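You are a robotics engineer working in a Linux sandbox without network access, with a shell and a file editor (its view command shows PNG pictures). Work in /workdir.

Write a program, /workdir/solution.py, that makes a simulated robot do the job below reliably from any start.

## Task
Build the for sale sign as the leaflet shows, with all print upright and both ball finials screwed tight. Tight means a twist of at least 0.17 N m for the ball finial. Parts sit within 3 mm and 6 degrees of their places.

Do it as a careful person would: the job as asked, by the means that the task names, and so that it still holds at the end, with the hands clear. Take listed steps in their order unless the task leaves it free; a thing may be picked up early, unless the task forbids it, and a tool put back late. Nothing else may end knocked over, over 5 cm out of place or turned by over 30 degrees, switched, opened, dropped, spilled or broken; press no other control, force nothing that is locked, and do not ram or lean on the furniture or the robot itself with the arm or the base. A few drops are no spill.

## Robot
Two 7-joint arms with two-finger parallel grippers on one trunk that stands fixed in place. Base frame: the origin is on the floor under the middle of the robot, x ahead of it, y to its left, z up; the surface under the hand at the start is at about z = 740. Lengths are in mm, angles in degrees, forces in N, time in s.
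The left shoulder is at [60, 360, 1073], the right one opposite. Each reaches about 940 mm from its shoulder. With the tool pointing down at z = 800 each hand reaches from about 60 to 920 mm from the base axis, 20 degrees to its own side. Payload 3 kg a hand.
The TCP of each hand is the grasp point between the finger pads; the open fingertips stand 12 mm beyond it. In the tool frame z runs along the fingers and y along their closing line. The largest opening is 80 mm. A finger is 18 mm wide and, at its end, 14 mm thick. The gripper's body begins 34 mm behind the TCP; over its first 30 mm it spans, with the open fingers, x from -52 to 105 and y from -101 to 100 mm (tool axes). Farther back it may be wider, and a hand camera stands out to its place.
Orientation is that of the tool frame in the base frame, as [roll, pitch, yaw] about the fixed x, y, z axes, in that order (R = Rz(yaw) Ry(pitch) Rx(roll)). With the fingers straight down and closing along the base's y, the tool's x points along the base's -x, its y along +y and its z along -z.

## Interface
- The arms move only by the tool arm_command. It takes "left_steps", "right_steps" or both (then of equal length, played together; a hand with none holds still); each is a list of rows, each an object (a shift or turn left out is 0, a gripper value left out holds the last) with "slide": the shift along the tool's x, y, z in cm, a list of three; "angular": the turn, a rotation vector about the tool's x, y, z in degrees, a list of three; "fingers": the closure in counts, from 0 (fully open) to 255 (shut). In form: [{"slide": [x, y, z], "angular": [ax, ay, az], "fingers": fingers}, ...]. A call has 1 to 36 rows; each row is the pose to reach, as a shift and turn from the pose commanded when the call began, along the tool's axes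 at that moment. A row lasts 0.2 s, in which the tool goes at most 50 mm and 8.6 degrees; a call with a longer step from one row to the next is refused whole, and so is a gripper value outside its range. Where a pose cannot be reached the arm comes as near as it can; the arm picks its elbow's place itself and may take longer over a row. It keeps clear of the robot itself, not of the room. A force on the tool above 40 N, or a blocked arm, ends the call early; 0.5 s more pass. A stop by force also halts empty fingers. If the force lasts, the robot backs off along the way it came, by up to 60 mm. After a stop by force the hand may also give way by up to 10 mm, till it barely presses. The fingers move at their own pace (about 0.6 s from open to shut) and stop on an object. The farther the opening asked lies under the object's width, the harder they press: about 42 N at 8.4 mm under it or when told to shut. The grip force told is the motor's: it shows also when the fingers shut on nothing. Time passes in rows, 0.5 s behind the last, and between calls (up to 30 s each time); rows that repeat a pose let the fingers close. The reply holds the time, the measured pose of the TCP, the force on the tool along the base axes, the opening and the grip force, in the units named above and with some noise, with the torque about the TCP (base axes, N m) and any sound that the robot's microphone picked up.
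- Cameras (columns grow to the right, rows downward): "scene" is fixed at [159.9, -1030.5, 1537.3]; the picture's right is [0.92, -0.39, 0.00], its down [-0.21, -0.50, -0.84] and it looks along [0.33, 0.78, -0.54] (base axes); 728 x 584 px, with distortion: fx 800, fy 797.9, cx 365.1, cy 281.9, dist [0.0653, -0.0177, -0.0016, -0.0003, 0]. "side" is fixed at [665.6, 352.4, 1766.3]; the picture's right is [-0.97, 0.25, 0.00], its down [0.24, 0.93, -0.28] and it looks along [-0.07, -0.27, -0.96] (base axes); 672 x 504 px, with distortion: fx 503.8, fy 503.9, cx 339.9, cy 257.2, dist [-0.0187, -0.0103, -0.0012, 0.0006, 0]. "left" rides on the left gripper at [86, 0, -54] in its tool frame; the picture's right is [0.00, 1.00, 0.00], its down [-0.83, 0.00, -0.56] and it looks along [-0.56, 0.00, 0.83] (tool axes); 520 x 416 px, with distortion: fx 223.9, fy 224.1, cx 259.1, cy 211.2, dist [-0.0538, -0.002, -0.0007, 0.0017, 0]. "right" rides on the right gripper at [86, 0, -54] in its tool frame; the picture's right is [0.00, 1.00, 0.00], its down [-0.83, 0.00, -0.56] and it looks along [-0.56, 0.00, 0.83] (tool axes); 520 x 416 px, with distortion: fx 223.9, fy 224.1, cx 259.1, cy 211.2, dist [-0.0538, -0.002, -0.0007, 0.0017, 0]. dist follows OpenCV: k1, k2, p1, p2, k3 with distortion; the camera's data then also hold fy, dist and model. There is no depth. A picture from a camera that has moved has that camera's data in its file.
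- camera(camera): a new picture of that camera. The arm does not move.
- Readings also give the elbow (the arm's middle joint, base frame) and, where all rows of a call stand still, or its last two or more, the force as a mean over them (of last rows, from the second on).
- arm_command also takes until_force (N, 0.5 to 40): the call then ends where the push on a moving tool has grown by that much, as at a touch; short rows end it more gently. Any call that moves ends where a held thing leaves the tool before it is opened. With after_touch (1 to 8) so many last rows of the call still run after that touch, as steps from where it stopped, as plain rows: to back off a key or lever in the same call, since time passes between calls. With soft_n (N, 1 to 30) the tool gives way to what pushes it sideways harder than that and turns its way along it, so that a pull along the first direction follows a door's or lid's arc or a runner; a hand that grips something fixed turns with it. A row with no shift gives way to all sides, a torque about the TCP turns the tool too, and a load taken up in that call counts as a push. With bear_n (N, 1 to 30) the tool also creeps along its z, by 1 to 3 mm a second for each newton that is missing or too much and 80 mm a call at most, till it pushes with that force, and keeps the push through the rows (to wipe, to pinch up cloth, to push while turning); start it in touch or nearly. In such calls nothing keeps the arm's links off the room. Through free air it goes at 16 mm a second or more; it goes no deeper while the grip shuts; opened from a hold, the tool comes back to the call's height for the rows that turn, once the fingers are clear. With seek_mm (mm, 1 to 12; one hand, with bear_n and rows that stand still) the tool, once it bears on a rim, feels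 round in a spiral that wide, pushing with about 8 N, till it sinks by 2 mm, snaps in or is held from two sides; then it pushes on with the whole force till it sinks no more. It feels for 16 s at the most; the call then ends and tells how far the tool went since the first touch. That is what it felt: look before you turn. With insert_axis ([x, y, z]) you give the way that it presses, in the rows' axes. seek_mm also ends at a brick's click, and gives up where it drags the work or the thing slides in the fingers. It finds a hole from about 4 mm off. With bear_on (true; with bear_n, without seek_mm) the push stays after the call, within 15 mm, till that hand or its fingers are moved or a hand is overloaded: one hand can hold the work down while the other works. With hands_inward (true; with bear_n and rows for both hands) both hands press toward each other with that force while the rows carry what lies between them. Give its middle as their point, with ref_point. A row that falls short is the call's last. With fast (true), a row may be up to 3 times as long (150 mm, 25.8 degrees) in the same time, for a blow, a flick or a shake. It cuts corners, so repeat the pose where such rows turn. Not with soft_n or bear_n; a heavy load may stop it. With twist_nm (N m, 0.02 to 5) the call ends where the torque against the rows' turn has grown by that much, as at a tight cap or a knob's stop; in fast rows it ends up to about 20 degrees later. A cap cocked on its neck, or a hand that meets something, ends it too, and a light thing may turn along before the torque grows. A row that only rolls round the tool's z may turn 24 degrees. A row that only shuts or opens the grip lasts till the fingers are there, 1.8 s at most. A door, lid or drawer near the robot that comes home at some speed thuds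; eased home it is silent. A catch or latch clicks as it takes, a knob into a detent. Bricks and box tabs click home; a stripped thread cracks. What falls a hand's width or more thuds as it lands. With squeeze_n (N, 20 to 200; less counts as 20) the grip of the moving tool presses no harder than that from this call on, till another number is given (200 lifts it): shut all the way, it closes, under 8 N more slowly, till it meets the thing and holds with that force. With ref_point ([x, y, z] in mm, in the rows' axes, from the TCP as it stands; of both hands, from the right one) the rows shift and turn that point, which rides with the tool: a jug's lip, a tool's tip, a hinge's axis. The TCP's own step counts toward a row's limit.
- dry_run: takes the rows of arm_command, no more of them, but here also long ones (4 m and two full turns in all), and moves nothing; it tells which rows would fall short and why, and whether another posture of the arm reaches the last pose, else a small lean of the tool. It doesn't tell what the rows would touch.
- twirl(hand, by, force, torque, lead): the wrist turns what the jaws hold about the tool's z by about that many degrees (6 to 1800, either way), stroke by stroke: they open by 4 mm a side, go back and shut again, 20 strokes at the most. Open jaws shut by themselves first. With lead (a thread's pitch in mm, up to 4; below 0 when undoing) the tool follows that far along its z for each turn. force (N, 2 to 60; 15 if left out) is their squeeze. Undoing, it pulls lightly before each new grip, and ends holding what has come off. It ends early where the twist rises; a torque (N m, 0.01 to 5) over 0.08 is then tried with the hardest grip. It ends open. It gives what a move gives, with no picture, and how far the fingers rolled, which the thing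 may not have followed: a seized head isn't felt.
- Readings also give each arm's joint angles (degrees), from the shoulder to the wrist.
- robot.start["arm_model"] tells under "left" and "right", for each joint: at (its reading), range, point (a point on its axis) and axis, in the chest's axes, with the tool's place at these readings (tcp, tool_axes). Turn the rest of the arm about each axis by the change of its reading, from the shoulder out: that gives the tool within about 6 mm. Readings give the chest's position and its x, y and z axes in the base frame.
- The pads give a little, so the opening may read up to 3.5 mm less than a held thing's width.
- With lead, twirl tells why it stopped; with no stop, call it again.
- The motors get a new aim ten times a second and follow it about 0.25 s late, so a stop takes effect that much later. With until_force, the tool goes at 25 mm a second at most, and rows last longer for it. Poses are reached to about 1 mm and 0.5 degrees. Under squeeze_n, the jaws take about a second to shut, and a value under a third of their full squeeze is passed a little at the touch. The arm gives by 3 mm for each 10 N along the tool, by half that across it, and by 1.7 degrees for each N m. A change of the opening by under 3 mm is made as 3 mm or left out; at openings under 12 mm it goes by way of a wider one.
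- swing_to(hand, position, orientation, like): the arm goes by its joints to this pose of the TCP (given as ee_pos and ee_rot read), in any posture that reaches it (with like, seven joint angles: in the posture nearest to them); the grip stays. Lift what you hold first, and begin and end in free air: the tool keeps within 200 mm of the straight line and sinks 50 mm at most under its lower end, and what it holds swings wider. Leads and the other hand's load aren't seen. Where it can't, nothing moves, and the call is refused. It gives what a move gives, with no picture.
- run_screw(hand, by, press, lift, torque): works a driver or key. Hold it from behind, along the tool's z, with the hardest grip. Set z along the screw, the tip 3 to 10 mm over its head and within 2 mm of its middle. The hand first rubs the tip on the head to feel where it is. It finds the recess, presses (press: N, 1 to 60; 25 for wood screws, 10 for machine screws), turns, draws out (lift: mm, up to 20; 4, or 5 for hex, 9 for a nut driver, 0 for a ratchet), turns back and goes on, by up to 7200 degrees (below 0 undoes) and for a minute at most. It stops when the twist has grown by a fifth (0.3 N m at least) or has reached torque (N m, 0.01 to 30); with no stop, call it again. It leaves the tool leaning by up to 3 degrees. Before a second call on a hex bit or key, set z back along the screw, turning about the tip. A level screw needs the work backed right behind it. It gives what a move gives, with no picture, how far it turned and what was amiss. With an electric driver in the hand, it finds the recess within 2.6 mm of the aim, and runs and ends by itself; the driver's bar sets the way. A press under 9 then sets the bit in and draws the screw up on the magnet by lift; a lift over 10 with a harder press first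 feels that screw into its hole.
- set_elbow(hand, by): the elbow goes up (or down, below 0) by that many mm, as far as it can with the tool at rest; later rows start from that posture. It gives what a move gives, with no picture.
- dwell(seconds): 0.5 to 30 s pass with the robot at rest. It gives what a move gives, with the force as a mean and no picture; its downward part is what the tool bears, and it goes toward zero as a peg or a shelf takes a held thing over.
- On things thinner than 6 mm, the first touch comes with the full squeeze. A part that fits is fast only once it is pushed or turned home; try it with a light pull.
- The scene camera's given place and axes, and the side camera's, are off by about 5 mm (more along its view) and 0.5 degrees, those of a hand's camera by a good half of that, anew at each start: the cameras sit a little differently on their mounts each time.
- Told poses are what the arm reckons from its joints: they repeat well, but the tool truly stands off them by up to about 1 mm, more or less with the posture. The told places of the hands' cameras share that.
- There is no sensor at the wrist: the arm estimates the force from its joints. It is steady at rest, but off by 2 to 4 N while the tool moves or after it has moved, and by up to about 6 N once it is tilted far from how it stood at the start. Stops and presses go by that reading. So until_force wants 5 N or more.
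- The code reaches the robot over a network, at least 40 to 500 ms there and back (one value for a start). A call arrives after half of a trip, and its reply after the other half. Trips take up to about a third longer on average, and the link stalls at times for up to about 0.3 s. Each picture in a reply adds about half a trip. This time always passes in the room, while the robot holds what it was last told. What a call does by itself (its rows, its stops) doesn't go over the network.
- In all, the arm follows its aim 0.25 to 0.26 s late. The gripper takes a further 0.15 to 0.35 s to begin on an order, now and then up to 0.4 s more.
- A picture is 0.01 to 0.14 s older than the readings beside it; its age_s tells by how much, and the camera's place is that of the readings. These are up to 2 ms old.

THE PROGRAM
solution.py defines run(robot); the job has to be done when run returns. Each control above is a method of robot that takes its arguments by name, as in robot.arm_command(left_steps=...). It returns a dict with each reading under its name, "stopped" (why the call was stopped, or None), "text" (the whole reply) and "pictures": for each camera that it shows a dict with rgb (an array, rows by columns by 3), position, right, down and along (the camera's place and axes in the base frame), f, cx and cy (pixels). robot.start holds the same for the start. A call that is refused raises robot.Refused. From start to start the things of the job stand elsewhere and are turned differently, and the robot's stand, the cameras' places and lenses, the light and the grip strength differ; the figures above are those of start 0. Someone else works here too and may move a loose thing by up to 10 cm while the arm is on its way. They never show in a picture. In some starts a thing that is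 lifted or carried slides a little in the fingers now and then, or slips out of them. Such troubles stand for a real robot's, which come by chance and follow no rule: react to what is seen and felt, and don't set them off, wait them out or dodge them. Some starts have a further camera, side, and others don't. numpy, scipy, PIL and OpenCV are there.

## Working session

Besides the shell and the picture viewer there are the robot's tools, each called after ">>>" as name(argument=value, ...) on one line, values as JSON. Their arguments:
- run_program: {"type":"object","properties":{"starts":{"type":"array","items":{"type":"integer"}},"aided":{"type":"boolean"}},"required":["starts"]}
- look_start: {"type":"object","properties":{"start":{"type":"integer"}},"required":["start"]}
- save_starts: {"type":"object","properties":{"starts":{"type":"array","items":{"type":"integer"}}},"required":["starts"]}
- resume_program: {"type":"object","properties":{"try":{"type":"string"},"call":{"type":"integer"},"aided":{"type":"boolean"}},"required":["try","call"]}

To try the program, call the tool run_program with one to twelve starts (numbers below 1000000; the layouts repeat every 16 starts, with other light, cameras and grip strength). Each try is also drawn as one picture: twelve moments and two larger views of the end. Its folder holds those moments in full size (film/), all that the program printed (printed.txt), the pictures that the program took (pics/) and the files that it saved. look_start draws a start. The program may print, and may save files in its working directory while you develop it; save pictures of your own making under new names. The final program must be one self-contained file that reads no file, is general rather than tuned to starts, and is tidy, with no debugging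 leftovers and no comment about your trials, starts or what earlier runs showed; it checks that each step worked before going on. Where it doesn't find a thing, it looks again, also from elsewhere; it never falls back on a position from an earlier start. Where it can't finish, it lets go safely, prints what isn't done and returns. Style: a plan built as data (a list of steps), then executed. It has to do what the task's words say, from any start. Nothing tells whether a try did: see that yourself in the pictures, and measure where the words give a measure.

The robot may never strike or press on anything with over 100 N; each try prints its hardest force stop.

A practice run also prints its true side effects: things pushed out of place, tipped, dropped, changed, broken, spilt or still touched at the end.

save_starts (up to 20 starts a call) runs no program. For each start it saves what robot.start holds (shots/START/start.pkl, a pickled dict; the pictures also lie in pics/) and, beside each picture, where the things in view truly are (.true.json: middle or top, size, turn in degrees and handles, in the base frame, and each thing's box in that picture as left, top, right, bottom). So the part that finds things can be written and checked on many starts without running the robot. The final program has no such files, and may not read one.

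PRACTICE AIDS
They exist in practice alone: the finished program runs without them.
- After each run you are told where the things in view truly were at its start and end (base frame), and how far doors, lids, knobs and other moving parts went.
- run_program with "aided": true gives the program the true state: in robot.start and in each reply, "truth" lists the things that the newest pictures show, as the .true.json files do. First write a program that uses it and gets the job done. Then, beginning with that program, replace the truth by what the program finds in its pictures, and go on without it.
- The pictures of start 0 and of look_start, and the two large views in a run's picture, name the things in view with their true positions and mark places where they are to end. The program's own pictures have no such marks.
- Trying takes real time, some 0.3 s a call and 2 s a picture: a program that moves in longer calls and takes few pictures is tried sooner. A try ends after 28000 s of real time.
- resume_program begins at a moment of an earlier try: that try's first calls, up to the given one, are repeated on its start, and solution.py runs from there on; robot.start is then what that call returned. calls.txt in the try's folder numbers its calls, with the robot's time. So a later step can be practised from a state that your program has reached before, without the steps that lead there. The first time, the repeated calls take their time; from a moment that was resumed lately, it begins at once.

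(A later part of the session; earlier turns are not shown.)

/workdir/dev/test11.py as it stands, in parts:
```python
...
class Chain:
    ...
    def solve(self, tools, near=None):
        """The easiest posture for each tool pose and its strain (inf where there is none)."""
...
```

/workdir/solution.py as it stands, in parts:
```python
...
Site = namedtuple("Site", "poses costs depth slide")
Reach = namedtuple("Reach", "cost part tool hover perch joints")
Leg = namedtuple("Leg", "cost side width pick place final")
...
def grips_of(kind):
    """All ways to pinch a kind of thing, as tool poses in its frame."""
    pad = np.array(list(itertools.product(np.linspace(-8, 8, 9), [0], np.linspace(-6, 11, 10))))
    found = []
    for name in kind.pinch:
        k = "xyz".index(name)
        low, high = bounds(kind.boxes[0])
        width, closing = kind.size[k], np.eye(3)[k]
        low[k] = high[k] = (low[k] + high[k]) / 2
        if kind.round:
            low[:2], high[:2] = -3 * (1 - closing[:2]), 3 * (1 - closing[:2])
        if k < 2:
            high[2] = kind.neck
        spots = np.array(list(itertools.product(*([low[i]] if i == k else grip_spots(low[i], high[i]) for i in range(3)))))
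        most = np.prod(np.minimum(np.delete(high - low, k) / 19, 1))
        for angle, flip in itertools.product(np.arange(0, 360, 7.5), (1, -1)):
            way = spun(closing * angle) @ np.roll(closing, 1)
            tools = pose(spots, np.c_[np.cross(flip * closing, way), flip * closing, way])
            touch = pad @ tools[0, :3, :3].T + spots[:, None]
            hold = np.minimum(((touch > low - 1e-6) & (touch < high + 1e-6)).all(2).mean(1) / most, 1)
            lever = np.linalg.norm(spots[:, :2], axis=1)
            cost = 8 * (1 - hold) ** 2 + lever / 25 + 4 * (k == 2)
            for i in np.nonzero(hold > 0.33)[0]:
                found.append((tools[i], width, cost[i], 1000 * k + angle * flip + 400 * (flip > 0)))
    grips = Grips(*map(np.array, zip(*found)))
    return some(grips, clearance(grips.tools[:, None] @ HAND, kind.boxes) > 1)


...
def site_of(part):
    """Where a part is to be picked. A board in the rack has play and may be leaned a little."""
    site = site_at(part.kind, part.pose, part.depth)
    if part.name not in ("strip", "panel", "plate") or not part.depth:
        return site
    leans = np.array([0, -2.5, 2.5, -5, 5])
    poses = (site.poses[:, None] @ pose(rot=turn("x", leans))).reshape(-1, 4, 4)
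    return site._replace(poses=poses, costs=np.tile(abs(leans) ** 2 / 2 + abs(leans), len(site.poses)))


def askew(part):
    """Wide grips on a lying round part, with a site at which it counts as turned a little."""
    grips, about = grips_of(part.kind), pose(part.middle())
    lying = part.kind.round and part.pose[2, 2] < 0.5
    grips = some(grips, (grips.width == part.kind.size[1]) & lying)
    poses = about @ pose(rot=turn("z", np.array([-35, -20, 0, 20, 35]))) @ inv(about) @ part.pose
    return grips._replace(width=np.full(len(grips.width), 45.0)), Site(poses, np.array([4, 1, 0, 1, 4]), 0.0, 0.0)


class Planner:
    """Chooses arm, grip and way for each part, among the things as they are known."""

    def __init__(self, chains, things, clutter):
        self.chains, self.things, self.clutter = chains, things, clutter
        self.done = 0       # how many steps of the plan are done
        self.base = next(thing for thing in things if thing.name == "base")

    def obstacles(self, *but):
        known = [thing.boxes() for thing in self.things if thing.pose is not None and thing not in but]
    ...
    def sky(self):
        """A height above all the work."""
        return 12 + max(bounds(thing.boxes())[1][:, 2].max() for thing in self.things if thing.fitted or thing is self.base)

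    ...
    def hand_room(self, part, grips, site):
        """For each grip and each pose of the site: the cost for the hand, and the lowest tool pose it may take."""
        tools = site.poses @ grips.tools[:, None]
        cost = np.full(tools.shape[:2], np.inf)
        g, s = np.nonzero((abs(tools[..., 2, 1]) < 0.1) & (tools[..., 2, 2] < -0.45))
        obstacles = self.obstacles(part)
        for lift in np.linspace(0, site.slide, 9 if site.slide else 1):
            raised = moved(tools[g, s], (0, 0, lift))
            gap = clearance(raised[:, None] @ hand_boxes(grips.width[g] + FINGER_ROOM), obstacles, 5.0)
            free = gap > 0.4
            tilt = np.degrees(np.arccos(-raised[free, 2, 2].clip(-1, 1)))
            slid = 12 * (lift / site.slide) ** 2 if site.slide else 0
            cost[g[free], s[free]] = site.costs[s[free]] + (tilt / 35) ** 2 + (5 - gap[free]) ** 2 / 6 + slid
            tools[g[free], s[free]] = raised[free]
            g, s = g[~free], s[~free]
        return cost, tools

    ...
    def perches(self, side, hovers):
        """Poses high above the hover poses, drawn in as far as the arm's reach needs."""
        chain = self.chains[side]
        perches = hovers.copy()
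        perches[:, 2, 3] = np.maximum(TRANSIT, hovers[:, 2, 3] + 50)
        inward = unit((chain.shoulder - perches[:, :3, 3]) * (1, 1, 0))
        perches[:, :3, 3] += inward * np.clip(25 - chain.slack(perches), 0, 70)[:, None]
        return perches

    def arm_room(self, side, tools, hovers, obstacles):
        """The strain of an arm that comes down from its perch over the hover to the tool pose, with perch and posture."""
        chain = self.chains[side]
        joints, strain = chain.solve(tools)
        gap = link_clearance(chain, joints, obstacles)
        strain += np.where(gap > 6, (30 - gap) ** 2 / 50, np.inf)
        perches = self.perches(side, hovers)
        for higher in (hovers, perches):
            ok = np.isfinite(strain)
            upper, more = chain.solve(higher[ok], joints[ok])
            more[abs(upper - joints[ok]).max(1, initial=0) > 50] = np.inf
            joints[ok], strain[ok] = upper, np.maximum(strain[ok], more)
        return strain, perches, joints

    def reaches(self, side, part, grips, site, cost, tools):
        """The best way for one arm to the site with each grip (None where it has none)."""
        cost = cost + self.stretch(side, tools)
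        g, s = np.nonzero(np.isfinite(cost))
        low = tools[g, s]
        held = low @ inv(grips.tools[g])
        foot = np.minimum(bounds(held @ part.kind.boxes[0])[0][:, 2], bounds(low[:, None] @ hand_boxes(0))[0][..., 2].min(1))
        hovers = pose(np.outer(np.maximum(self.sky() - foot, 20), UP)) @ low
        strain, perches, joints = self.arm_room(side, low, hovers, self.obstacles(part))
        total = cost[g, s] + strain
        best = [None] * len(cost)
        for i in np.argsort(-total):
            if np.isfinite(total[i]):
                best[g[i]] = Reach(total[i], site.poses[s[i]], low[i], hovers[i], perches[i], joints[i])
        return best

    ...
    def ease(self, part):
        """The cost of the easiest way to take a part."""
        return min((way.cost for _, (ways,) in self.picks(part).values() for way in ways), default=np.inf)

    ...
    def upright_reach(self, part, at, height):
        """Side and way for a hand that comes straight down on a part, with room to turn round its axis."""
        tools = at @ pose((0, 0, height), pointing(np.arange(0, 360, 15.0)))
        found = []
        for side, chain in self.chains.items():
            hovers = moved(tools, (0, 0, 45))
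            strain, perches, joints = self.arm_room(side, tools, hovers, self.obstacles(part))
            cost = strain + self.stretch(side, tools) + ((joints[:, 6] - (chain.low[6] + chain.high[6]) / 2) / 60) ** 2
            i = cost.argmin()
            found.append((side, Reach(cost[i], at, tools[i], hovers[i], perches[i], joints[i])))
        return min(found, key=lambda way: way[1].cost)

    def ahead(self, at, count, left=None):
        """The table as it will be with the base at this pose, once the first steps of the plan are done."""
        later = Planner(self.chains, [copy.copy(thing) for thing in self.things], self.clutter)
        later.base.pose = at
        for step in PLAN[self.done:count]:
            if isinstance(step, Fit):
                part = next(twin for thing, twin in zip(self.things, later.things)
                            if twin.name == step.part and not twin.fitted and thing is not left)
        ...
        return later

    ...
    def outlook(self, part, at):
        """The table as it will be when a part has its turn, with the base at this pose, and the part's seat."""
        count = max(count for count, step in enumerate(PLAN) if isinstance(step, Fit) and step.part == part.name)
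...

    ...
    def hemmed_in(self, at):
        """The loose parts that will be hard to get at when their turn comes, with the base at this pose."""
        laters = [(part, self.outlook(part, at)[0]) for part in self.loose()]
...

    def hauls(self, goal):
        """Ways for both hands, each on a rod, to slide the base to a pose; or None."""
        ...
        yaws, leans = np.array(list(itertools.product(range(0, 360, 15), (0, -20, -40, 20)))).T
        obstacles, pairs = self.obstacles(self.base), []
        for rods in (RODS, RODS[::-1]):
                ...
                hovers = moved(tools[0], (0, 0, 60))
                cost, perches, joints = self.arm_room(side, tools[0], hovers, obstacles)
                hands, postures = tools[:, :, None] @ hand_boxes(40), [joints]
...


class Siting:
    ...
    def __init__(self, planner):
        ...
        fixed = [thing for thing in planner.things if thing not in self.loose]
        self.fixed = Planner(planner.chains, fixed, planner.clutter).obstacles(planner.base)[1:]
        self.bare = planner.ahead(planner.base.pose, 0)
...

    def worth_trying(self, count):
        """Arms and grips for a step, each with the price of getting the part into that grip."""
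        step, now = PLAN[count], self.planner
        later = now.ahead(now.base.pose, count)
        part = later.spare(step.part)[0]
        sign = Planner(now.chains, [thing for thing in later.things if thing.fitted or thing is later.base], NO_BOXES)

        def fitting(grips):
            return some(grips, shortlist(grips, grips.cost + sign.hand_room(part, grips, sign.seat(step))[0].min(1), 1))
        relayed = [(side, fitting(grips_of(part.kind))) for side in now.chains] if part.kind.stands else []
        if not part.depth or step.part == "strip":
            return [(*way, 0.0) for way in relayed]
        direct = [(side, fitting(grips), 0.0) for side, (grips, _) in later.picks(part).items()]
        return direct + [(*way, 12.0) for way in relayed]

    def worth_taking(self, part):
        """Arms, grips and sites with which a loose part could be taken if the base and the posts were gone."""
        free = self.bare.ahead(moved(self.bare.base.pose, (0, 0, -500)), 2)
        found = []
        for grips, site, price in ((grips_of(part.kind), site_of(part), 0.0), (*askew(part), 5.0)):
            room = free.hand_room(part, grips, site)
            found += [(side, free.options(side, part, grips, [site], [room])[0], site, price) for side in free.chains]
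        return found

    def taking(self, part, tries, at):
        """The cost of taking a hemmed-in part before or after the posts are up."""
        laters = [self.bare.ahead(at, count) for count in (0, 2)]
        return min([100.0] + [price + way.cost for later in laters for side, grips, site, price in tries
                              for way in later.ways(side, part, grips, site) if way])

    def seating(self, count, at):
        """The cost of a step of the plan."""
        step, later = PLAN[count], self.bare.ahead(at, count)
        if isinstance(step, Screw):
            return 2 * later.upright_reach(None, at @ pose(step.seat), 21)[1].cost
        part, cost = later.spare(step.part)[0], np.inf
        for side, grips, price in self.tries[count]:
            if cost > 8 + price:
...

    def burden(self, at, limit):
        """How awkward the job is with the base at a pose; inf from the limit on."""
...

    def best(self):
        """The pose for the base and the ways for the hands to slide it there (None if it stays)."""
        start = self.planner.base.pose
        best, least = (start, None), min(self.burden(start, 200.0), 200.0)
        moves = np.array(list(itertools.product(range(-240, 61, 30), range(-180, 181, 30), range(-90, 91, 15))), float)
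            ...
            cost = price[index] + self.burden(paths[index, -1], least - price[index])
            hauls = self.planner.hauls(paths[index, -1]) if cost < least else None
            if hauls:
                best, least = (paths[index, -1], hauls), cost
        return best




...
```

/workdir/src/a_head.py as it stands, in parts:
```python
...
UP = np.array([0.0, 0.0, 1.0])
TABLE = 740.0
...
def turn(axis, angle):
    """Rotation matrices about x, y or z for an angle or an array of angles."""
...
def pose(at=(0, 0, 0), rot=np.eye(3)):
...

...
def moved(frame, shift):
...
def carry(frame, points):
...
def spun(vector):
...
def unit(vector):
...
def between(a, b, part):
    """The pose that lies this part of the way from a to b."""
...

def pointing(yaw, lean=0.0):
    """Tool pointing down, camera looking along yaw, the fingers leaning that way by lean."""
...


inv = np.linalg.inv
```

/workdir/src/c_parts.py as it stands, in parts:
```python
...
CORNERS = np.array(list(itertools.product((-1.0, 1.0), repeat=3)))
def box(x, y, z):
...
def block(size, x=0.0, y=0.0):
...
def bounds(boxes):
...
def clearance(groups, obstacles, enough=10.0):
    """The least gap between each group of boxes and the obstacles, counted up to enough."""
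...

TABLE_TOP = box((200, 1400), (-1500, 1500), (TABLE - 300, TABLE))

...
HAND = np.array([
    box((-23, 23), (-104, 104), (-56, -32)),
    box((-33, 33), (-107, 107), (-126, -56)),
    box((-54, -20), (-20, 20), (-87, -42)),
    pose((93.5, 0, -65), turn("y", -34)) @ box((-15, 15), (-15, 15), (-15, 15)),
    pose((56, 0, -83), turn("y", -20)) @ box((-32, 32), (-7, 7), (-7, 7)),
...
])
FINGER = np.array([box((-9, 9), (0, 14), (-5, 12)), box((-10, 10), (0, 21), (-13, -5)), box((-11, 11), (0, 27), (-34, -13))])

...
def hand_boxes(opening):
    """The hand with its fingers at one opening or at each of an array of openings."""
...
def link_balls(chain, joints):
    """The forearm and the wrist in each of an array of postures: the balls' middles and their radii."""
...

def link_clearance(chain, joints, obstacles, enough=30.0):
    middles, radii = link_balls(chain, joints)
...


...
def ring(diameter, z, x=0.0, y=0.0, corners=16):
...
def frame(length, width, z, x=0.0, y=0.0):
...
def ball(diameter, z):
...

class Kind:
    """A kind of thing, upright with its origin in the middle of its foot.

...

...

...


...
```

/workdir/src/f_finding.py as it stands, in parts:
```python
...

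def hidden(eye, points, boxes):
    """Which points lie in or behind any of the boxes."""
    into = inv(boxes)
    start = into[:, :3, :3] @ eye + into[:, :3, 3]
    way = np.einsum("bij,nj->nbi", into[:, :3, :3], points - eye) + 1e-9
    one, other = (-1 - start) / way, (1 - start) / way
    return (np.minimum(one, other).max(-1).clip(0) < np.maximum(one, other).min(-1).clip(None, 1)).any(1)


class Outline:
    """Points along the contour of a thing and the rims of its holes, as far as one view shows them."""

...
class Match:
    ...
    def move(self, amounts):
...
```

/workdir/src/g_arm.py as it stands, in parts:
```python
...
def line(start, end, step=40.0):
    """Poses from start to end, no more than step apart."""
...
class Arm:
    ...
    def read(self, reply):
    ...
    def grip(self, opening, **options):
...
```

View /workdir/tmp/s.png

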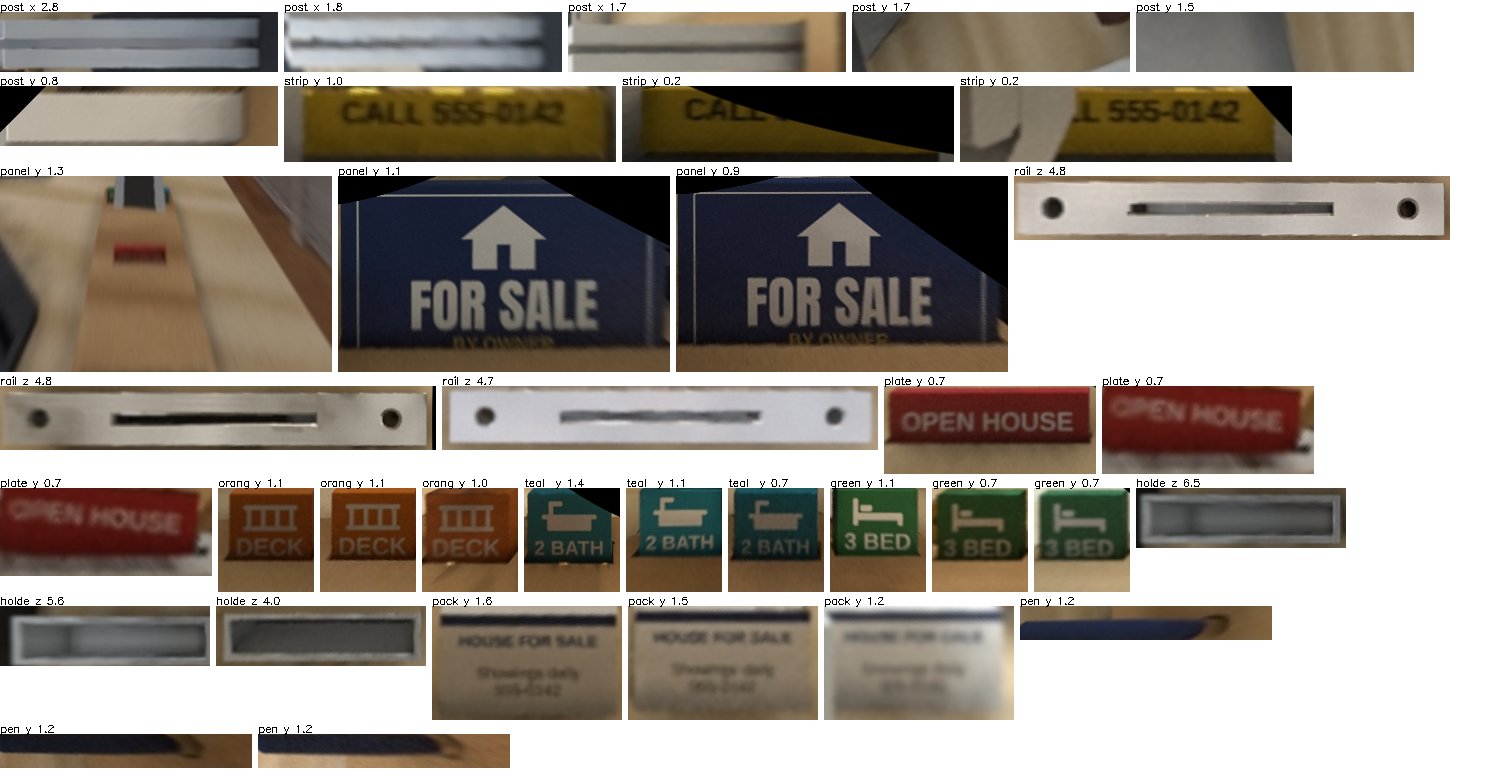

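```bash
cd /workdir; mkdir -p tmp/old1; cp src/*.py tmp/old1/; python3 - <<'EOF'
import re
s=open('src/c_parts.py').read()
a=s.index('class Kind:')
s=s[:a]+'''def upright_cylinder(diameter, height):
    return np.vstack([ring(diameter, 0), ring(diameter, height)])


# Ink: a band on both x faces, on both y faces or on the top (z), by which a part's way up can be told.
# It is `length` long across the face, reaches from `low` to `high` on it, and is lighter by `shade`.
Ink = namedtuple("Ink", "face length low high shade")


class Kind:
    """A kind of thing, upright with its origin in the middle of its foot.

    turns: in how many turns about its z it is the same. solids: its convex pieces as corner points.
    marks: the rims of its holes. neck: how far up it is gripped. stands: whether it stands safely on the bare table.
    """

    def __init__(self, size, colour, turns=2, solids=None, marks=(), ink=(), extra=(), neck=None, stands=True):
        self.size, self.colour, self.marks, self.ink = np.array(size, float), colour, marks, ink
        self.round = turns > 4
        self.turns = pose(rot=turn("z", np.arange(turns) * 360 / turns))
        self.boxes = np.array([block(size), *extra])
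        self.solids = solids or [carry(self.boxes[0], CORNERS)]
        self.neck, self.stands = neck or size[2], stands
        self.centre = pose(self.boxes[0, :3, 3])

    def resting(self, rot, x=0.0, y=0.0, z=TABLE):
        """The pose in which it lies on a surface at height z, turned by rot, with its middle over x, y."""
        low, high = bounds(pose(rot=rot) @ self.boxes[0])
        return pose((x - (low[0] + high[0]) / 2, y - (low[1] + high[1]) / 2, z - low[2]), rot)


RODS = (-88, 88)
TILE_SLOTS = {"green tile": -128, "teal tile": -78, "orange tile": -28}
KINDS = {
    "base": Kind((320, 130, 24), "black", turns=1,
                 marks=[frame(42.6, 6.6, 24, x, -40) for x in TILE_SLOTS.values()]
                 + [frame(25.2, 25.2, 24, x, 40) for x in RODS]
                 + [frame(100.4, 24.9, 24, 58, -40), ring(11.6, 24, 138, -40, 8)]),
    "rod": Kind((8, 8, 158), "grey", turns=24, solids=[upright_cylinder(8, 158)]),
    "rack": Kind((185, 220, 20), "wood"),
    "stand": Kind((170, 70, 28), "wood"),
    "leaflet": Kind((420, 2, 297), "white", extra=[box((-210, 210), (-145, -1), (0, 297))]),
    "post": Kind((24, 24, 133), "white", ink=[Ink("x", 5, 0, 133, -0.3)]),
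    "strip": Kind((160, 4, 32), "yellow", ink=[Ink("y", 114, 15, 26, -0.3)], stands=False),
    "panel": Kind((160, 4, 92), "navy", ink=[Ink("y", 94, 18, 42, 0.5), Ink("y", 28, 48, 74, 0.5)], stands=False),
    "rail": Kind((212, 26, 14), "white", ink=[Ink("z", 101, -2.5, 2.5, -0.5)],
                 marks=[frame(101, 5, 14)] + [ring(9.2, 14, x, 0, 8) for x in RODS]),
    "finial": Kind((24, 24, 39), "gold", turns=24, solids=[upright_cylinder(24, 17), ball(23, 27.5)], neck=22),
    "plate": Kind((100, 4, 38), "red", ink=[Ink("y", 86, 17, 28, 0.3)], stands=False),
    **{name: Kind((42, 6, 46), name.split()[0], ink=[Ink("y", 32, 14, 22, 0.25), Ink("y", 26, 27, 39, 0.25)], stands=False)
       for name in TILE_SLOTS},
    "holder": Kind((99, 24, 34), "grey", ink=[Ink("z", 93, -9, 9, -0.3)], marks=[frame(93, 18, 34)]),
    "pack": Kind((89, 15, 51), "white", ink=[Ink("y", 89, 44, 49, -0.8)]),
    "pen": Kind((11, 11, 120), "navy", turns=24, solids=[upright_cylinder(11, 120)], stands=False),
}

LEAFLET_LEAN = 29.0

# Where things are kept: the holder and the height of their foot in it; and the places that each holder has.
KEPT = {"post": ("stand", 10), "pen": ("stand", 6),
        **{name: ("rack", 6) for name in ("strip", "panel", "plate", *TILE_SLOTS)}}
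PLACES = {"stand": [(-60, 0), (0, 0), (60, 0)],
          "rack": [(0, -30), (0, 30)] + [(x, y) for x in (-60, 0, 60) for y in (-90, 90)]}


class Thing:
    """One thing on the table. Its pose is None while it is not known where it is."""

    def __init__(self, name, at=None, fitted=False):
        self.name, self.kind, self.pose = name, KINDS[name], at
        self.holder = None          # the rack or stand that it is kept in
        self.fitted = fitted        # whether it belongs to the sign by now
        self.steps = ()             # the steps of the plan that are done with it

    def boxes(self):
        return self.pose @ self.kind.boxes

    def middle(self):
        return self.boxes()[0, :3, 3]


def shift_along(things, holder, at):
    """Gives the base, the rack or the stand a new pose, together with all that it holds."""
    motion = at @ inv(holder.pose)
    for thing in things:
        if thing.pose is not None and (thing is holder or thing.holder is holder or thing.fitted and holder.fitted):
            thing.pose = motion @ thing.pose


# ---------------------------------------------------------------- the plan

# Fit: a part goes down into its seat (in the frame of the sign's base), the last `depth` mm of the way guided.
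# Where the hand cannot follow it all the way, it may slide the last `slide` mm by itself.
# With `feel`, the hand feels round for the hole; other parts would turn in the fingers if it did.
Fit = namedtuple("Fit", "part seat depth slide feel", defaults=[0, False])
# Screw: the part that the step before has set on is turned down to its seat till it is tight.
Screw = namedtuple("Screw", "part seat")

PLAN = [
    Fit("post", (88, 40, 16), 158, feel=True),
    Fit("post", (-88, 40, 16), 158, feel=True),
    Fit("strip", (0, 40, 24), 125, slide=60),
    Fit("panel", (0, 40, 56), 93, slide=24),
    Fit("rail", (0, 40, 149), 25),
    Fit("finial", (88, 40, 170.5), 3.5, feel=True),
    Screw("finial", (88, 40, 163)),
    Fit("finial", (-88, 40, 170.5), 3.5, feel=True),
    Screw("finial", (-88, 40, 163)),
    Fit("plate", (0, 40, 155), 8),
    Fit("orange tile", (TILE_SLOTS["orange tile"], -40, 12), 12, slide=7),
    Fit("teal tile", (TILE_SLOTS["teal tile"], -40, 12), 12, slide=7),
    Fit("green tile", (TILE_SLOTS["green tile"], -40, 12), 12, slide=7),
    Fit("holder", (58, -40, 14), 10),
    Fit("pack", (58, -40, 17), 31),
    Fit("pen", (138, -40, 4), 20, feel=True),
]


def pending(things):
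    """The steps of the plan that are not done yet."""
    return [step for step in PLAN if not any(step in thing.steps for thing in things)]

'''
s=s.replace('''def link_clearance(''','''def link_boxes(chain, joints):
    """The forearm and the wrist in one posture, as a box round each ball."""
    middles, radii = link_balls(chain, joints[None])
    return pose(middles[0], 0.85 * radii[:, None, None] * np.eye(3))


def link_clearance(''')
s=s.replace('''TABLE_TOP = box(''','''def hidden(eye, points, boxes):
    """Which points lie in or behind any of the boxes, seen from one eye or from an eye for each."""
    into = inv(boxes)
    start = np.einsum("bij,...j->...bi", into[:, :3, :3], eye) + into[:, :3, 3]
    way = np.einsum("bij,...j->...bi", into[:, :3, :3], points - eye) + 1e-9
    one, other = (-1 - start) / way, (1 - start) / way
    return (np.minimum(one, other).max(-1).clip(0) < np.maximum(one, other).min(-1).clip(None, 1)).any(-1)


NO_BOXES = np.zeros((0, 4, 4))
TABLE_TOP = box(''')
s=s.replace('''FINGER = np.array(''','''LENS = np.array([86.0, 0.0, -54.0])
FINGER = np.array(''')
open('src/c_parts.py','w').write(s)
EOF
cat > src/d_planner.py <<'EOF'

# ---------------------------------------------------------------- choosing grips and ways

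TRANSIT = 1100.0        # height of the TCP while an arm swings
MEETING = (480.0, 0.0, 1150.0)      # where one hand gives a part to the other
STAND_OFF = 130.0       # from how far a hand comes straight at a part that the other holds
FINGER_ROOM = 5.0       # the least by which the fingers open wider than the part
REGRIP_COST = 25.0
AWKWARD = 20.0          # a pick that costs more is made early, while there is room for it
LOOSE = ("rail", "holder", "pack", "finial")

Grips = namedtuple("Grips", "tools width cost bearing zone")
Site = namedtuple("Site", "poses costs slide")
# Reach: an arm swings to its perch in the posture `joints`, and goes on straight over `hover` to `tool`.
Reach = namedtuple("Reach", "cost part tool hover perch joints")
Choice = namedtuple("Choice", "cost side grip width reach")
# Move: where a held part goes next: to its "seat", to the "table", or to the other "hand", the taker.
Move = namedtuple("Move", "cost goal reach taker", defaults=[None])


def some(grips, index):
    return Grips(*(values[index] for values in grips))


def grip_spots(low, high, size):
    """Places for the TCP along one side of a face; in some the fingertips end just short of the far side."""
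    middle = (low + high) / 2
    if high - low < 10:
        return middle + np.array([0, 3.5, -3.5, 12.6 - size / 2, size / 2 - 12.6])
    inset = np.array([d for d in (-5, -2, 1, 5, 10) if d < (high - low) / 2])
    offset = np.array([d for d in (-60, -40, -20, -10, 0, 10, 20, 40, 60) if abs(d) < (high - low) / 2 - 12 or d == 0])
    return np.concatenate([low + inset, high - inset, middle + offset])


@functools.lru_cache(None)
def grips_of(kind):
    """All ways to pinch a kind of thing, as tool poses in its frame."""
    pad = np.array(list(itertools.product(np.linspace(-8, 8, 9), [0], np.linspace(-6, 11, 10))))
    found = []
    for k in [k for k in range(kind.round, 3) if kind.size[k] < 70]:
        low, high = bounds(kind.boxes[0])
        closing = np.eye(3)[k]
        low[k] = high[k] = (low[k] + high[k]) / 2
        if kind.round:
            low[:2], high[:2] = -3 * (1 - closing[:2]), 3 * (1 - closing[:2])
        if k < 2:
            high[2] = kind.neck
        spots = np.array(list(itertools.product(*([low[i]] if i == k else grip_spots(low[i], high[i], kind.size[i])
                                                  for i in range(3)))))
        zones = np.digitize((spots - (low + high) / 2) / kind.size, (-0.21, 0.21)) @ (1, 3, 9)
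        most = np.prod(np.minimum(np.delete(high - low, k) / 19, 1))
        for bearing, (angle, flip) in enumerate(itertools.product(np.arange(0, 360, 7.5), (1, -1)), 100 * k):
            way = spun(closing * angle) @ np.roll(closing, 1)
            tools = pose(spots, np.c_[np.cross(flip * closing, way), flip * closing, way])
            touch = pad @ tools[0, :3, :3].T + spots[:, None]
            hold = np.minimum(((touch > low - 1e-6) & (touch < high + 1e-6)).all(2).mean(1) / most, 1)
            cost = 8 * (1 - hold) ** 2 + np.linalg.norm(spots[:, :2], axis=1) / 25 + 4 * (k == 2)
            found += [(tools[i], kind.size[k], cost[i], bearing, zones[i]) for i in np.nonzero(hold > 0.33)[0]]
    grips = Grips(*map(np.array, zip(*found)))
    return some(grips, clearance(grips.tools[:, None] @ HAND, kind.boxes) > 1)


def shortlist(groups, cost, each):
    """Indices of the cheapest few in each group."""
    order = np.lexsort((cost, groups))
    order = order[np.isfinite(cost[order])]
    return order[np.arange(len(order)) - np.searchsorted(groups[order], groups[order]) < each]


def cheapest(ways):
    return min(filter(None, ways), key=lambda way: way.cost, default=None)


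def unlike(choices, count):
    """The cheapest choices, leaving out those that are much like a cheaper one."""
    kept = []
    for choice in sorted(choices, key=lambda choice: choice.cost):
        if len(kept) < count and not any(other.side == choice.side and alike(other.grip, choice.grip) for other in kept):
            kept.append(choice)
    return kept


def site_at(kind, at, slide=0.0):
    return Site(at @ kind.turns, np.zeros(len(kind.turns)), slide)


def site_of(part):
    """Where a part is to be picked. A board in the rack has play and may be leaned a little."""
    site = site_at(part.kind, part.pose)
    if part.name not in ("strip", "panel", "plate") or not part.holder:
        return site
    leans = np.array([0, -2.5, 2.5, -5, 5])
    poses = (site.poses[:, None] @ pose(rot=turn("x", leans))).reshape(-1, 4, 4)
    return site._replace(poses=poses, costs=np.tile(abs(leans) ** 2 / 2 + abs(leans), len(site.poses)))


def askew(part):
    """Wide grips on a lying round part, with a site at which it counts as turned a little."""
    grips, about = grips_of(part.kind), pose(part.middle())
    lying = part.kind.round and abs(part.pose[2, 2]) < 0.5
    grips = some(grips, (grips.width == part.kind.size[1]) & lying)
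    poses = about @ pose(rot=turn("z", np.array([-35, -20, 0, 20, 35]))) @ inv(about) @ part.pose
    return grips._replace(width=np.full(len(grips.width), 45.0)), Site(poses, np.array([4, 1, 0, 1, 4]), 0.0)


def other_side(side):
    return "left" if side == "right" else "right"


def room_between(giver, takers):
    """The gap between a hand on a part and each of the hands that might come for it, also while they part."""
    grips, widths = np.array([taker.grip for taker in takers]), np.array([taker.width for taker in takers])
    gaps = np.where(grips[:, :3, 2] @ giver.grip[:3, 2] < 0.4, 12.0, 0.0)
    for coming, going in ((0, 0), (25, 0), (0, 25), (55, 0), (0, 55)):
        live = np.nonzero(gaps > 2)[0]
        hands = (grips[live] @ pose((0, 0, -coming)))[:, None] @ hand_boxes(widths[live] + 14)
        held = giver.grip @ pose((0, 0, -going)) @ hand_boxes(giver.width + 14)
        gaps[live] = np.minimum(gaps[live], clearance(hands, held, 12.0))
    return gaps


def crowding(gaps):
    return np.where(gaps > 2, (12 - gaps) ** 2 / 20, np.inf)


class Planner:
    """Chooses arm, grip and way for each part, among the things as they are known."""

    def __init__(self, chains, things, clutter=NO_BOXES, shunned=()):
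        self.chains, self.things, self.clutter = chains, things, clutter
        self.shunned = list(shunned)        # tool poses at which something has failed
        self.base = next(thing for thing in things if thing.name == "base")

    def obstacles(self, *but):
        known = [thing.boxes() for thing in self.things if thing.pose is not None and thing not in but]
        return np.concatenate([TABLE_TOP[None], self.clutter, *known])

    def sign(self):
        return [thing for thing in self.things if thing.fitted]

    def sky(self):
        """A height above all the work."""
        tops = [bounds(thing.boxes())[1][0, 2] for thing in self.sign() if thing.pose is not None]
        return 12 + max(tops, default=TABLE)

    def seat(self, step):
        return site_at(KINDS[step.part], self.base.pose @ pose(step.seat), step.slide)

    def spare(self, name):
        return [thing for thing in self.things if thing.name == name and not thing.fitted]

    # ---- one hand at one site

    def hand_room(self, part, grips, site, least=0.4):
        """For each grip and each pose of the site: the cost for the hand, and the lowest tool pose it may take."""
        tools = site.poses @ grips.tools[:, None]
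        cost = np.full(tools.shape[:2], np.inf)
        g, s = np.nonzero((abs(tools[..., 2, 1]) < (0.14 if part.kind.round else 1)) & (tools[..., 2, 2] < -0.42))
        obstacles = self.obstacles(part)
        for lift in np.linspace(0, site.slide, 9 if site.slide else 1):
            raised = moved(tools[g, s], (0, 0, lift))
            gap = clearance(raised[:, None] @ hand_boxes(grips.width[g] + FINGER_ROOM), obstacles, 5.0)
            free = gap > (least if lift == site.slide else 0.4)
            tilt = np.degrees(np.arccos(-raised[free, 2, 2].clip(-1, 1)))
            slid = 12 * (lift / site.slide) ** 2 if site.slide else 0
            cost[g[free], s[free]] = site.costs[s[free]] + (tilt / 35) ** 2 + (5 - gap[free]) ** 2 / 6 + slid
            tools[g[free], s[free]] = raised[free]
            g, s = g[~free], s[~free]
        return cost + 10 * sum(alike(tools, failed) for failed in self.shunned), tools

    def stretch(self, side, tools):
        slack = self.chains[side].slack(tools)
        return np.where(slack > 3, np.maximum(0, 30 - slack) ** 2 / 100, np.inf)

    def perches(self, side, hovers):
        """Poses high above the hover poses, drawn in as far as the arm's reach needs."""
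        chain = self.chains[side]
        perches = hovers.copy()
        perches[:, 2, 3] = np.maximum(TRANSIT, hovers[:, 2, 3] + 50)
        inward = unit((chain.shoulder - perches[:, :3, 3]) * (1, 1, 0))
        perches[:, :3, 3] += inward * np.clip(25 - chain.slack(perches), 0, 70)[:, None]
        return perches

    def arm_room(self, side, tools, ways, obstacles):
        """The strain of an arm that comes to the tool poses by ways (from near to far), and its posture at the farthest."""
        chain = self.chains[side]
        joints, strain = chain.solve(tools)
        gap = link_clearance(chain, joints, obstacles)
        strain += np.where(gap > 6, (30 - gap) ** 2 / 50, np.inf)
        for farther in ways:
            ok = np.isfinite(strain)
            there, more = chain.solve(farther[ok], joints[ok])
            more[(abs(there - joints[ok]).max(1, initial=0) > 50) | (link_clearance(chain, there, obstacles) < 6)] = np.inf
            joints[ok], strain[ok] = there, np.maximum(strain[ok], more)
        return strain, joints

    def from_above(self, side, tools, hovers, obstacles):
        """The strain of an arm that comes down from its perch over the hover to the tool pose, with perch and posture."""
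        perches = self.perches(side, hovers)
        strain, joints = self.arm_room(side, tools, (hovers, perches), obstacles)
        return strain, perches, joints

    def reaches(self, side, part, grips, site, cost, tools):
        """The best way for one arm to the site with each grip (None where it has none)."""
        cost = cost + self.stretch(side, tools)
        g, s = np.nonzero(np.isfinite(cost))
        low = tools[g, s]
        held = low @ inv(grips.tools[g])
        foot = np.minimum(bounds(held @ part.kind.boxes[0])[0][:, 2], bounds(low[:, None] @ hand_boxes(0))[0][..., 2].min(1))
        hovers = pose(np.outer(np.maximum(self.sky() - foot, 20), UP)) @ low
        strain, perches, joints = self.from_above(side, low, hovers, self.obstacles(part))
        total = cost[g, s] + strain
        best = [None] * len(cost)
        for i in np.argsort(-total):
            if np.isfinite(total[i]):
                best[g[i]] = Reach(total[i], site.poses[s[i]], low[i], hovers[i], perches[i], joints[i])
        return best

    def ways(self, side, part, grips, site, least=0.4):
        return self.reaches(side, part, grips, site, *self.hand_room(part, grips, site, least))

    def choices(self, part, sites, grips=None, varied=False):
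        """Promising grips with which an arm reaches all of the sites, each with its way to the first."""
        grips = grips or grips_of(part.kind)
        rooms = [self.hand_room(part, grips, site) for site in sites]
        found = []
        for side in self.chains:
            guess = grips.cost + sum((cost + self.stretch(side, tools)).min(1) for cost, tools in rooms)
            index = shortlist(27 * grips.bearing + grips.zone, guess, 1) if varied else shortlist(grips.bearing, guess, 3)
            ways = [self.reaches(side, part, some(grips, index), site, cost[index], tools[index])
                    for site, (cost, tools) in zip(sites, rooms)]
            found += [Choice(grips.cost[i] + sum(way.cost for way in row), side, grips.tools[i], grips.width[i], row[0])
                      for i, row in zip(index, zip(*ways)) if all(row)]
        return found

    def with_grips(self, part, choices, site, least=0.4):
        """Each of the choices whose grip also serves at another site, with its way there."""
        for side in self.chains:
            own = [choice for choice in choices if choice.side == side]
            if own:
                grips = Grips(np.array([choice.grip for choice in own]), np.array([choice.width for choice in own]), 0, 0, 0)
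                yield from ((choice, way) for choice, way in zip(own, self.ways(side, part, grips, site, least)) if way)

    def ease(self, part):
        """The cost of the easiest way to take a part."""
        return min((choice.reach.cost for choice in self.choices(part, [site_of(part)])), default=np.inf)

    def fetch(self, part):
        """A wide grip on a lying round part, and the pose to which it slides the part nearer; or None."""
        grips, site = askew(part)
        found = []
        for choice, length in itertools.product(self.choices(part, [site], grips), (50, 25)):
            shift = length * unit((self.chains[choice.side].shoulder - part.middle()) * (1, 1, 0)) + UP
            end = moved(choice.reach.tool, shift)
            load = np.concatenate([end @ hand_boxes(50), moved(part.boxes(), shift)])
            if clearance(load[None], self.obstacles(part)[1:])[0] > 3:
                found.append((choice._replace(cost=choice.cost + 100 / length), end))
        return min(found, key=lambda way: way[0].cost, default=None)

    # ---- changing the grip

    def open_sites(self, part, rests, keep_free=NO_BOXES):
        """Sites on the bare table where a part may be set down, resting in one of some ways."""
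        kind = part.kind
        obstacles = np.concatenate([self.obstacles(part)[1:], keep_free])
        spots = np.array(list(itertools.product(range(400, 761, 30), range(-450, 451, 30), [TABLE])))
        room = clearance(pose(spots)[:, None] @ block((2, 2, 100)), obstacles, kind.size.max() / 2 + 80)
        for y in (0, np.clip(part.pose[1, 3], -300, 300)):
            spot = spots[(room - np.linalg.norm(spots[:, :2] - (540, y), axis=1) / 5).argmax()]
            room[np.linalg.norm(spots - spot, axis=1) < 100] = -np.inf
            for rest in rests:
                for yaw in np.arange(0, 360 if rest[2, 2] < 0.9 else 360 / len(kind.turns), 45):
                    at = kind.resting(turn("z", yaw) @ rest, *spot[:2])
                    if clearance((at @ kind.boxes)[None], obstacles, 25.0)[0] > 20:
                        yield site_at(kind, at)

    def relays(self, part, starts, later, goal, keep_free=NO_BOXES):
        """Starts with moves to the table from which a second grip, among the things as they will be, leads to the goal."""
        twin = later.things[self.things.index(part)]
        ends = later.choices(twin, [goal])
        rests = [np.eye(3)] * part.kind.stands + [turn("y", 90)] * part.kind.round
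        for site in self.open_sites(part, rests, keep_free):
            rest = min((end.cost + way.cost for end, way in later.with_grips(twin, ends, site)), default=np.inf)
            if rest < np.inf:
                for start, way in self.with_grips(part, starts, site):
                    yield start, Move(REGRIP_COST + way.cost + rest, "table", way)

    def meeting(self, part, giver, taker):
        """The move by which one hand brings a part to where the other takes it; or None."""
        middles = pose(MEETING, Rotation.random(1500, random_state=0).as_matrix()) @ inv(part.kind.centre)
        gives, takes = middles @ giver.grip, middles @ taker.grip
        away = np.sign(self.chains[taker.side].shoulder[1])
        cost = sum(4 * np.maximum(tools[:, 2, 2], 0) ** 2 + 3 * sense * tools[:, 1, 2] + 2 - tools[:, 0, 2]
                   for tools, sense in ((gives, -away), (takes, away))) + 6
        index = np.argsort(cost)[:90]
        cost, postures, balls = cost[index] / 3, [], []
        for side, tools in ((giver.side, gives[index]), (taker.side, takes[index])):
            strain, joints = self.arm_room(side, tools, [tools @ pose((0, 0, -STAND_OFF))], self.obstacles(part))
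            near = self.chains[side].solve(tools, joints)[0]
            cost += strain
            postures.append((near, joints))
            balls.append(link_balls(self.chains[side], near))
        (one, radii), (other, _) = balls
        cost[(np.linalg.norm(one[:, :, None] - other[:, None], axis=-1) - radii[:, None] - radii).min((1, 2)) < 40] = np.inf
        cost += 10 * sum(alike(gives[index], failed) for failed in self.shunned)
        best = cost.argmin()
        if cost[best] == np.inf:
            return None
        at, give, take = (poses[index[best]] for poses in (middles, gives, takes))
        back = take @ pose((0, 0, -STAND_OFF))
        taker = taker._replace(reach=Reach(0.0, at, take, back, back, postures[1][1][best]))
        return Move(REGRIP_COST + cost[best] + taker.cost, "hand", Reach(0.0, at, give, give, give, postures[0][0][best]), taker)

    def handovers(self, part, starts, goal):
        """Starts with moves to the other hand, from which the goal is reached in as few handovers as can be."""
        turns, grips = part.kind.turns[::3 if part.kind.round else 2], grips_of(part.kind)
        ends = [end._replace(grip=spin @ end.grip) for end in self.choices(part, [goal], varied=True) for spin in turns]
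        spare = [i for i in shortlist(27 * grips.bearing + grips.zone, grips.cost, 1) if grips.bearing[i] % 100 // 2 % 3 == 0]
        for _ in range(3):
            pairs = []
            for start in unlike(starts, 50):
                takers = [end for end in ends if end.side != start.side]
                extra = crowding(room_between(start, takers)) if takers else []
                pairs += [(start, taker) for taker in
                          unlike([end._replace(cost=end.cost + more) for end, more in zip(takers, extra) if more < np.inf], 3)]
            pairs.sort(key=lambda pair: pair[0].cost + pair[1].cost)
            found = list(itertools.islice(((start, move) for start, taker in pairs[:60]
                                           if (move := self.meeting(part, start, taker))), 6))
            if found or not ends:
                return found
            feeders = []
            for side in self.chains:
                mids = [Choice(grips.cost[i], other_side(side), grips.tools[i], grips.width[i], None) for i in spare]
                rest = np.min([np.full(len(mids), np.inf)] + [end.cost + crowding(room_between(end, mids))
                                                              for end in unlike([e for e in ends if e.side == side], 12)], 0)
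                feeders += [mid._replace(cost=mid.cost + REGRIP_COST + more) for mid, more in zip(mids, rest) if more < np.inf]
            ends = feeders
        return []

    def regrips(self, part, starts, goal):
        found = list(self.relays(part, starts, self, goal))
        return found if found and part.name == "finial" else found + self.handovers(part, starts, goal)

    # ---- whole ways

    def route(self, part, goal):
        """The best grip with which to take a part that has to go to a goal; or None."""
        found = self.choices(part, [site_of(part), goal])
        if not found or cheapest(found).cost > REGRIP_COST + 10:
            starts = self.choices(part, [site_of(part)], varied=True)
            found += [start._replace(cost=start.cost + move.cost) for start, move in self.regrips(part, starts, goal)]
        return cheapest(found)

    def onward(self, part, held, goal):
        """The next move for a part that an arm holds; or None."""
        found = [Move(way.cost, "seat", way) for _, way in self.with_grips(part, [held], goal, -1.5)]
        if not found or found[0].cost > REGRIP_COST + 25:
            found += [move for _, move in self.regrips(part, [held], goal)]
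        return cheapest(found)

    def put_away(self, part, held):
        """A move that lays a held part on the table in any way; or None."""
        rests = [turn("x", 90), turn("x", -90), turn("y", 90), turn("y", -90), np.eye(3), turn("x", 180)]
        return cheapest(Move(way.cost + (site.poses[0] @ part.kind.centre)[2, 3] - TABLE, "table", way)
                        for site in self.open_sites(part, rests) for _, way in self.with_grips(part, [held], site, -1.5))

    def upright_reach(self, part, at, height):
        """Side and way for a hand that comes straight down on a part, with room to turn round its axis."""
        tools = at @ pose((0, 0, height), pointing(np.arange(0, 360, 15.0)))
        found = []
        for side, chain in self.chains.items():
            hovers = moved(tools, (0, 0, 45))
            strain, perches, joints = self.from_above(side, tools, hovers, self.obstacles(part))
            cost = strain + self.stretch(side, tools) + ((joints[:, 6] - (chain.low[6] + chain.high[6]) / 2) / 60) ** 2
            i = cost.argmin()
            found.append((side, Reach(cost[i], at, tools[i], hovers[i], perches[i], joints[i])))
        return min(found, key=lambda way: way[1].cost)

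    # ---- places to look from

    def lookouts(self, side, points, distance, dip, blinds, busy=NO_BOXES, facing=None):
        """Ways for a hand to places from which its camera sees some points, the best first; each well apart from the others.

        It should look from about a distance and dip, and if asked along a line. blinds hide the view. busy: the other arm.
        """
        grid = itertools.product(range(0, 360, 15), (-25, -12, 0, 12, 25), range(0, 360, 45), (0.85, 1.0, 1.25, 1.55))
        yaw, steeper, roll, farther = np.array(list(grid), float).T
        sights = pointing(yaw, 90 - dip - steeper)
        eyes = points.mean(0) - sights[..., 2] * distance * farther[:, None]
        rots = sights @ turn("z", roll) @ turn("y", 25)
        tools = pose(eyes - rots @ LENS, rots)
        cost = self.stretch(side, tools) + (steeper / 15) ** 2 + 6 * abs(farther - 0.95) + 2 * (1 + rots[:, 2, 2]) ** 2
        if facing is not None:
            cost += (np.degrees(np.arccos(abs(sights[..., 2] @ facing).clip(0, 1))) / 28) ** 2
        live = np.nonzero((cost < 20) & (rots[:, 2, 2] < 0.3))[0]
        hovers = tools.copy()
        hovers[:, 2, 3] = np.maximum(tools[:, 2, 3], TRANSIT - 50)
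        obstacles = np.concatenate([self.obstacles(), busy])
        for part in (0.0, 0.35, 0.7, 1.0):
            on_the_way = tools[live] + part * (self.perches(side, hovers[live]) - tools[live])
            live = live[clearance(on_the_way[:, None] @ hand_boxes(80), obstacles, 30.0) > 28]
        cost[live] += 12 * hidden(eyes[live, None], points, blinds).mean(1)
        live = live[shortlist(yaw[live], cost[live], 25)]
        strain, perches, joints = self.from_above(side, tools[live], hovers[live], obstacles)
        cost = cost[live] + strain + 10 * sum(alike(tools[live], failed) for failed in self.shunned)
        while cost.min(initial=np.inf) < 40:
            i = cost.argmin()
            yield Reach(cost[i], None, tools[live[i]], hovers[live[i]], perches[i], joints[i])
            cost[sights[live, :, 2] @ sights[live[i], :, 2] > np.cos(np.radians(40))] = np.inf

    # ---- looking ahead

    def ahead(self, at, count, left=None):
        """The table as it will be with the base at this pose, once the first steps of the plan are done."""
        later = Planner(self.chains, [copy.copy(thing) for thing in self.things], self.clutter, self.shunned)
        shift_along(later.things, later.base, at)
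        for step in pending(self.things):
            if isinstance(step, Fit) and PLAN.index(step) < count:
                part = next(twin for thing, twin in zip(self.things, later.things)
                            if twin.name == step.part and not twin.fitted and thing is not left)
                part.pose, part.fitted, part.steps = at @ pose(step.seat), True, (step,)
        return later

    def sweep(self, goal):
        return np.array([between(self.base.pose, goal, part) for part in np.linspace(0, 1, 7)]) @ self.base.kind.boxes[0]

    def outlook(self, part, at):
        """The table as it will be when a part has its turn, with the base at this pose, and the part's seat."""
        step = [step for step in pending(self.things) if isinstance(step, Fit) and step.part == part.name][-1]
        later = self.ahead(at, PLAN.index(step), part)
        return later, later.seat(step)

    def loose(self):
        return [thing for thing in self.things if thing.name in LOOSE and not thing.fitted and thing.pose is not None]

    def hemmed_in(self, at):
        """The loose parts that will be hard to get at when their turn comes, with the base at this pose."""
        laters = [(part, self.outlook(part, at)[0]) for part in self.loose()]
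        return [part for part, later in laters if later.ease(later.things[self.things.index(part)]) > AWKWARD]

EOF
python3 - <<'EOF'
o=open('/workdir/tmp/old1/d_planner.py').read()
t=o[o.index('    def hauls(self'):]
t=t.replace("self.obstacles(self.base), []","self.obstacles(*self.sign()), []").replace("self.arm_room(side, tools[0], hovers, obstacles)","self.from_above(side, tools[0], hovers, obstacles)")
t=t.replace("planner.clutter).obstacles(planner.base)[1:]","planner.clutter).obstacles(*planner.sign())[1:]")
a,b=t.index('    def worth_trying'),t.index('    def burden')
t=t[:a]+'''    def worth_trying(self, count):
        """Arms and grips for a step; the cost of each includes that of getting the part into the grip."""
        step, now = PLAN[count], self.planner
        later = now.ahead(now.base.pose, count)
        part = later.spare(step.part)[0]
        sign, grips = Planner(now.chains, later.sign()), grips_of(part.kind)
        index = shortlist(grips.bearing, grips.cost + sign.hand_room(part, grips, sign.seat(step))[0].min(1), 1)
        price = 12.0 if part.holder and step.part != "strip" else 0.0
        regripped = [Choice(grips.cost[i] + price, side, grips.tools[i], grips.width[i], None)
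                     for side in now.chains for i in index]
        direct = later.choices(part, [site_of(part)]) if price else []
        return [[choice._replace(cost=choice.cost - choice.reach.cost) for choice in direct], regripped]

    def worth_taking(self, part):
        """Choices and sites with which a loose part could be taken if the base and the posts were gone."""
        free = self.bare.ahead(moved(self.bare.base.pose, (0, 0, -500)), 2)
        return [(free.choices(part, [site], grips), site, price)
                for grips, site, price in ((grips_of(part.kind), site_of(part), 0.0), (*askew(part), 5.0))]

    def taking(self, part, tries, at):
        """The cost of taking a hemmed-in part before or after the posts are up."""
        laters = [self.bare.ahead(at, count) for count in (0, 2)]
        return min([100.0] + [price + way.cost for later in laters for choices, site, price in tries
                              for _, way in later.with_grips(part, choices, site)])

    def seating(self, count, at):
        """The cost of a step of the plan."""
        step, later = PLAN[count], self.bare.ahead(at, count)
        if isinstance(step, Screw):
            return 2 * later.upright_reach(None, at @ pose(step.seat), 21)[1].cost
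        part, cost = later.spare(step.part)[0], np.inf
        for choices in self.tries[count]:
            if choices and cost > 8 + cheapest(choices).cost:
                cost = min([cost] + [choice.cost + way.cost for choice, way in later.with_grips(part, choices, later.seat(step))])
        return cost

'''+t[b:]
t=t.replace('''        """The pose for the base and the ways for the hands to slide it there (None if it stays)."""''','''        """The pose for the base."""''')
t=t.replace("best, least = (start, None), min","best, least = start, min").replace('''            hauls = self.planner.hauls(paths[index, -1]) if cost < least else None
            if hauls:
                best, least = (paths[index, -1], hauls), cost''','''            if cost < least and self.planner.hauls(paths[index, -1]):
                best, least = paths[index, -1], cost''')
open('/workdir/src/d_planner.py','a').write(t)
s=open('/workdir/src/a_head.py').read()
s=s.replace('''def pointing(''','''def alike(poses, other):
    """Which poses are much the same as another."""
    close = np.linalg.norm(poses[..., :3, 3] - other[:3, 3], axis=-1) < 9
    return close & ((poses[..., :3, :3] * other[:3, :3]).sum((-2, -1)) > 2.9)


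def pointing(''')
open('/workdir/src/a_head.py','w').write(s)
EOF
```

```text
(no output)
```

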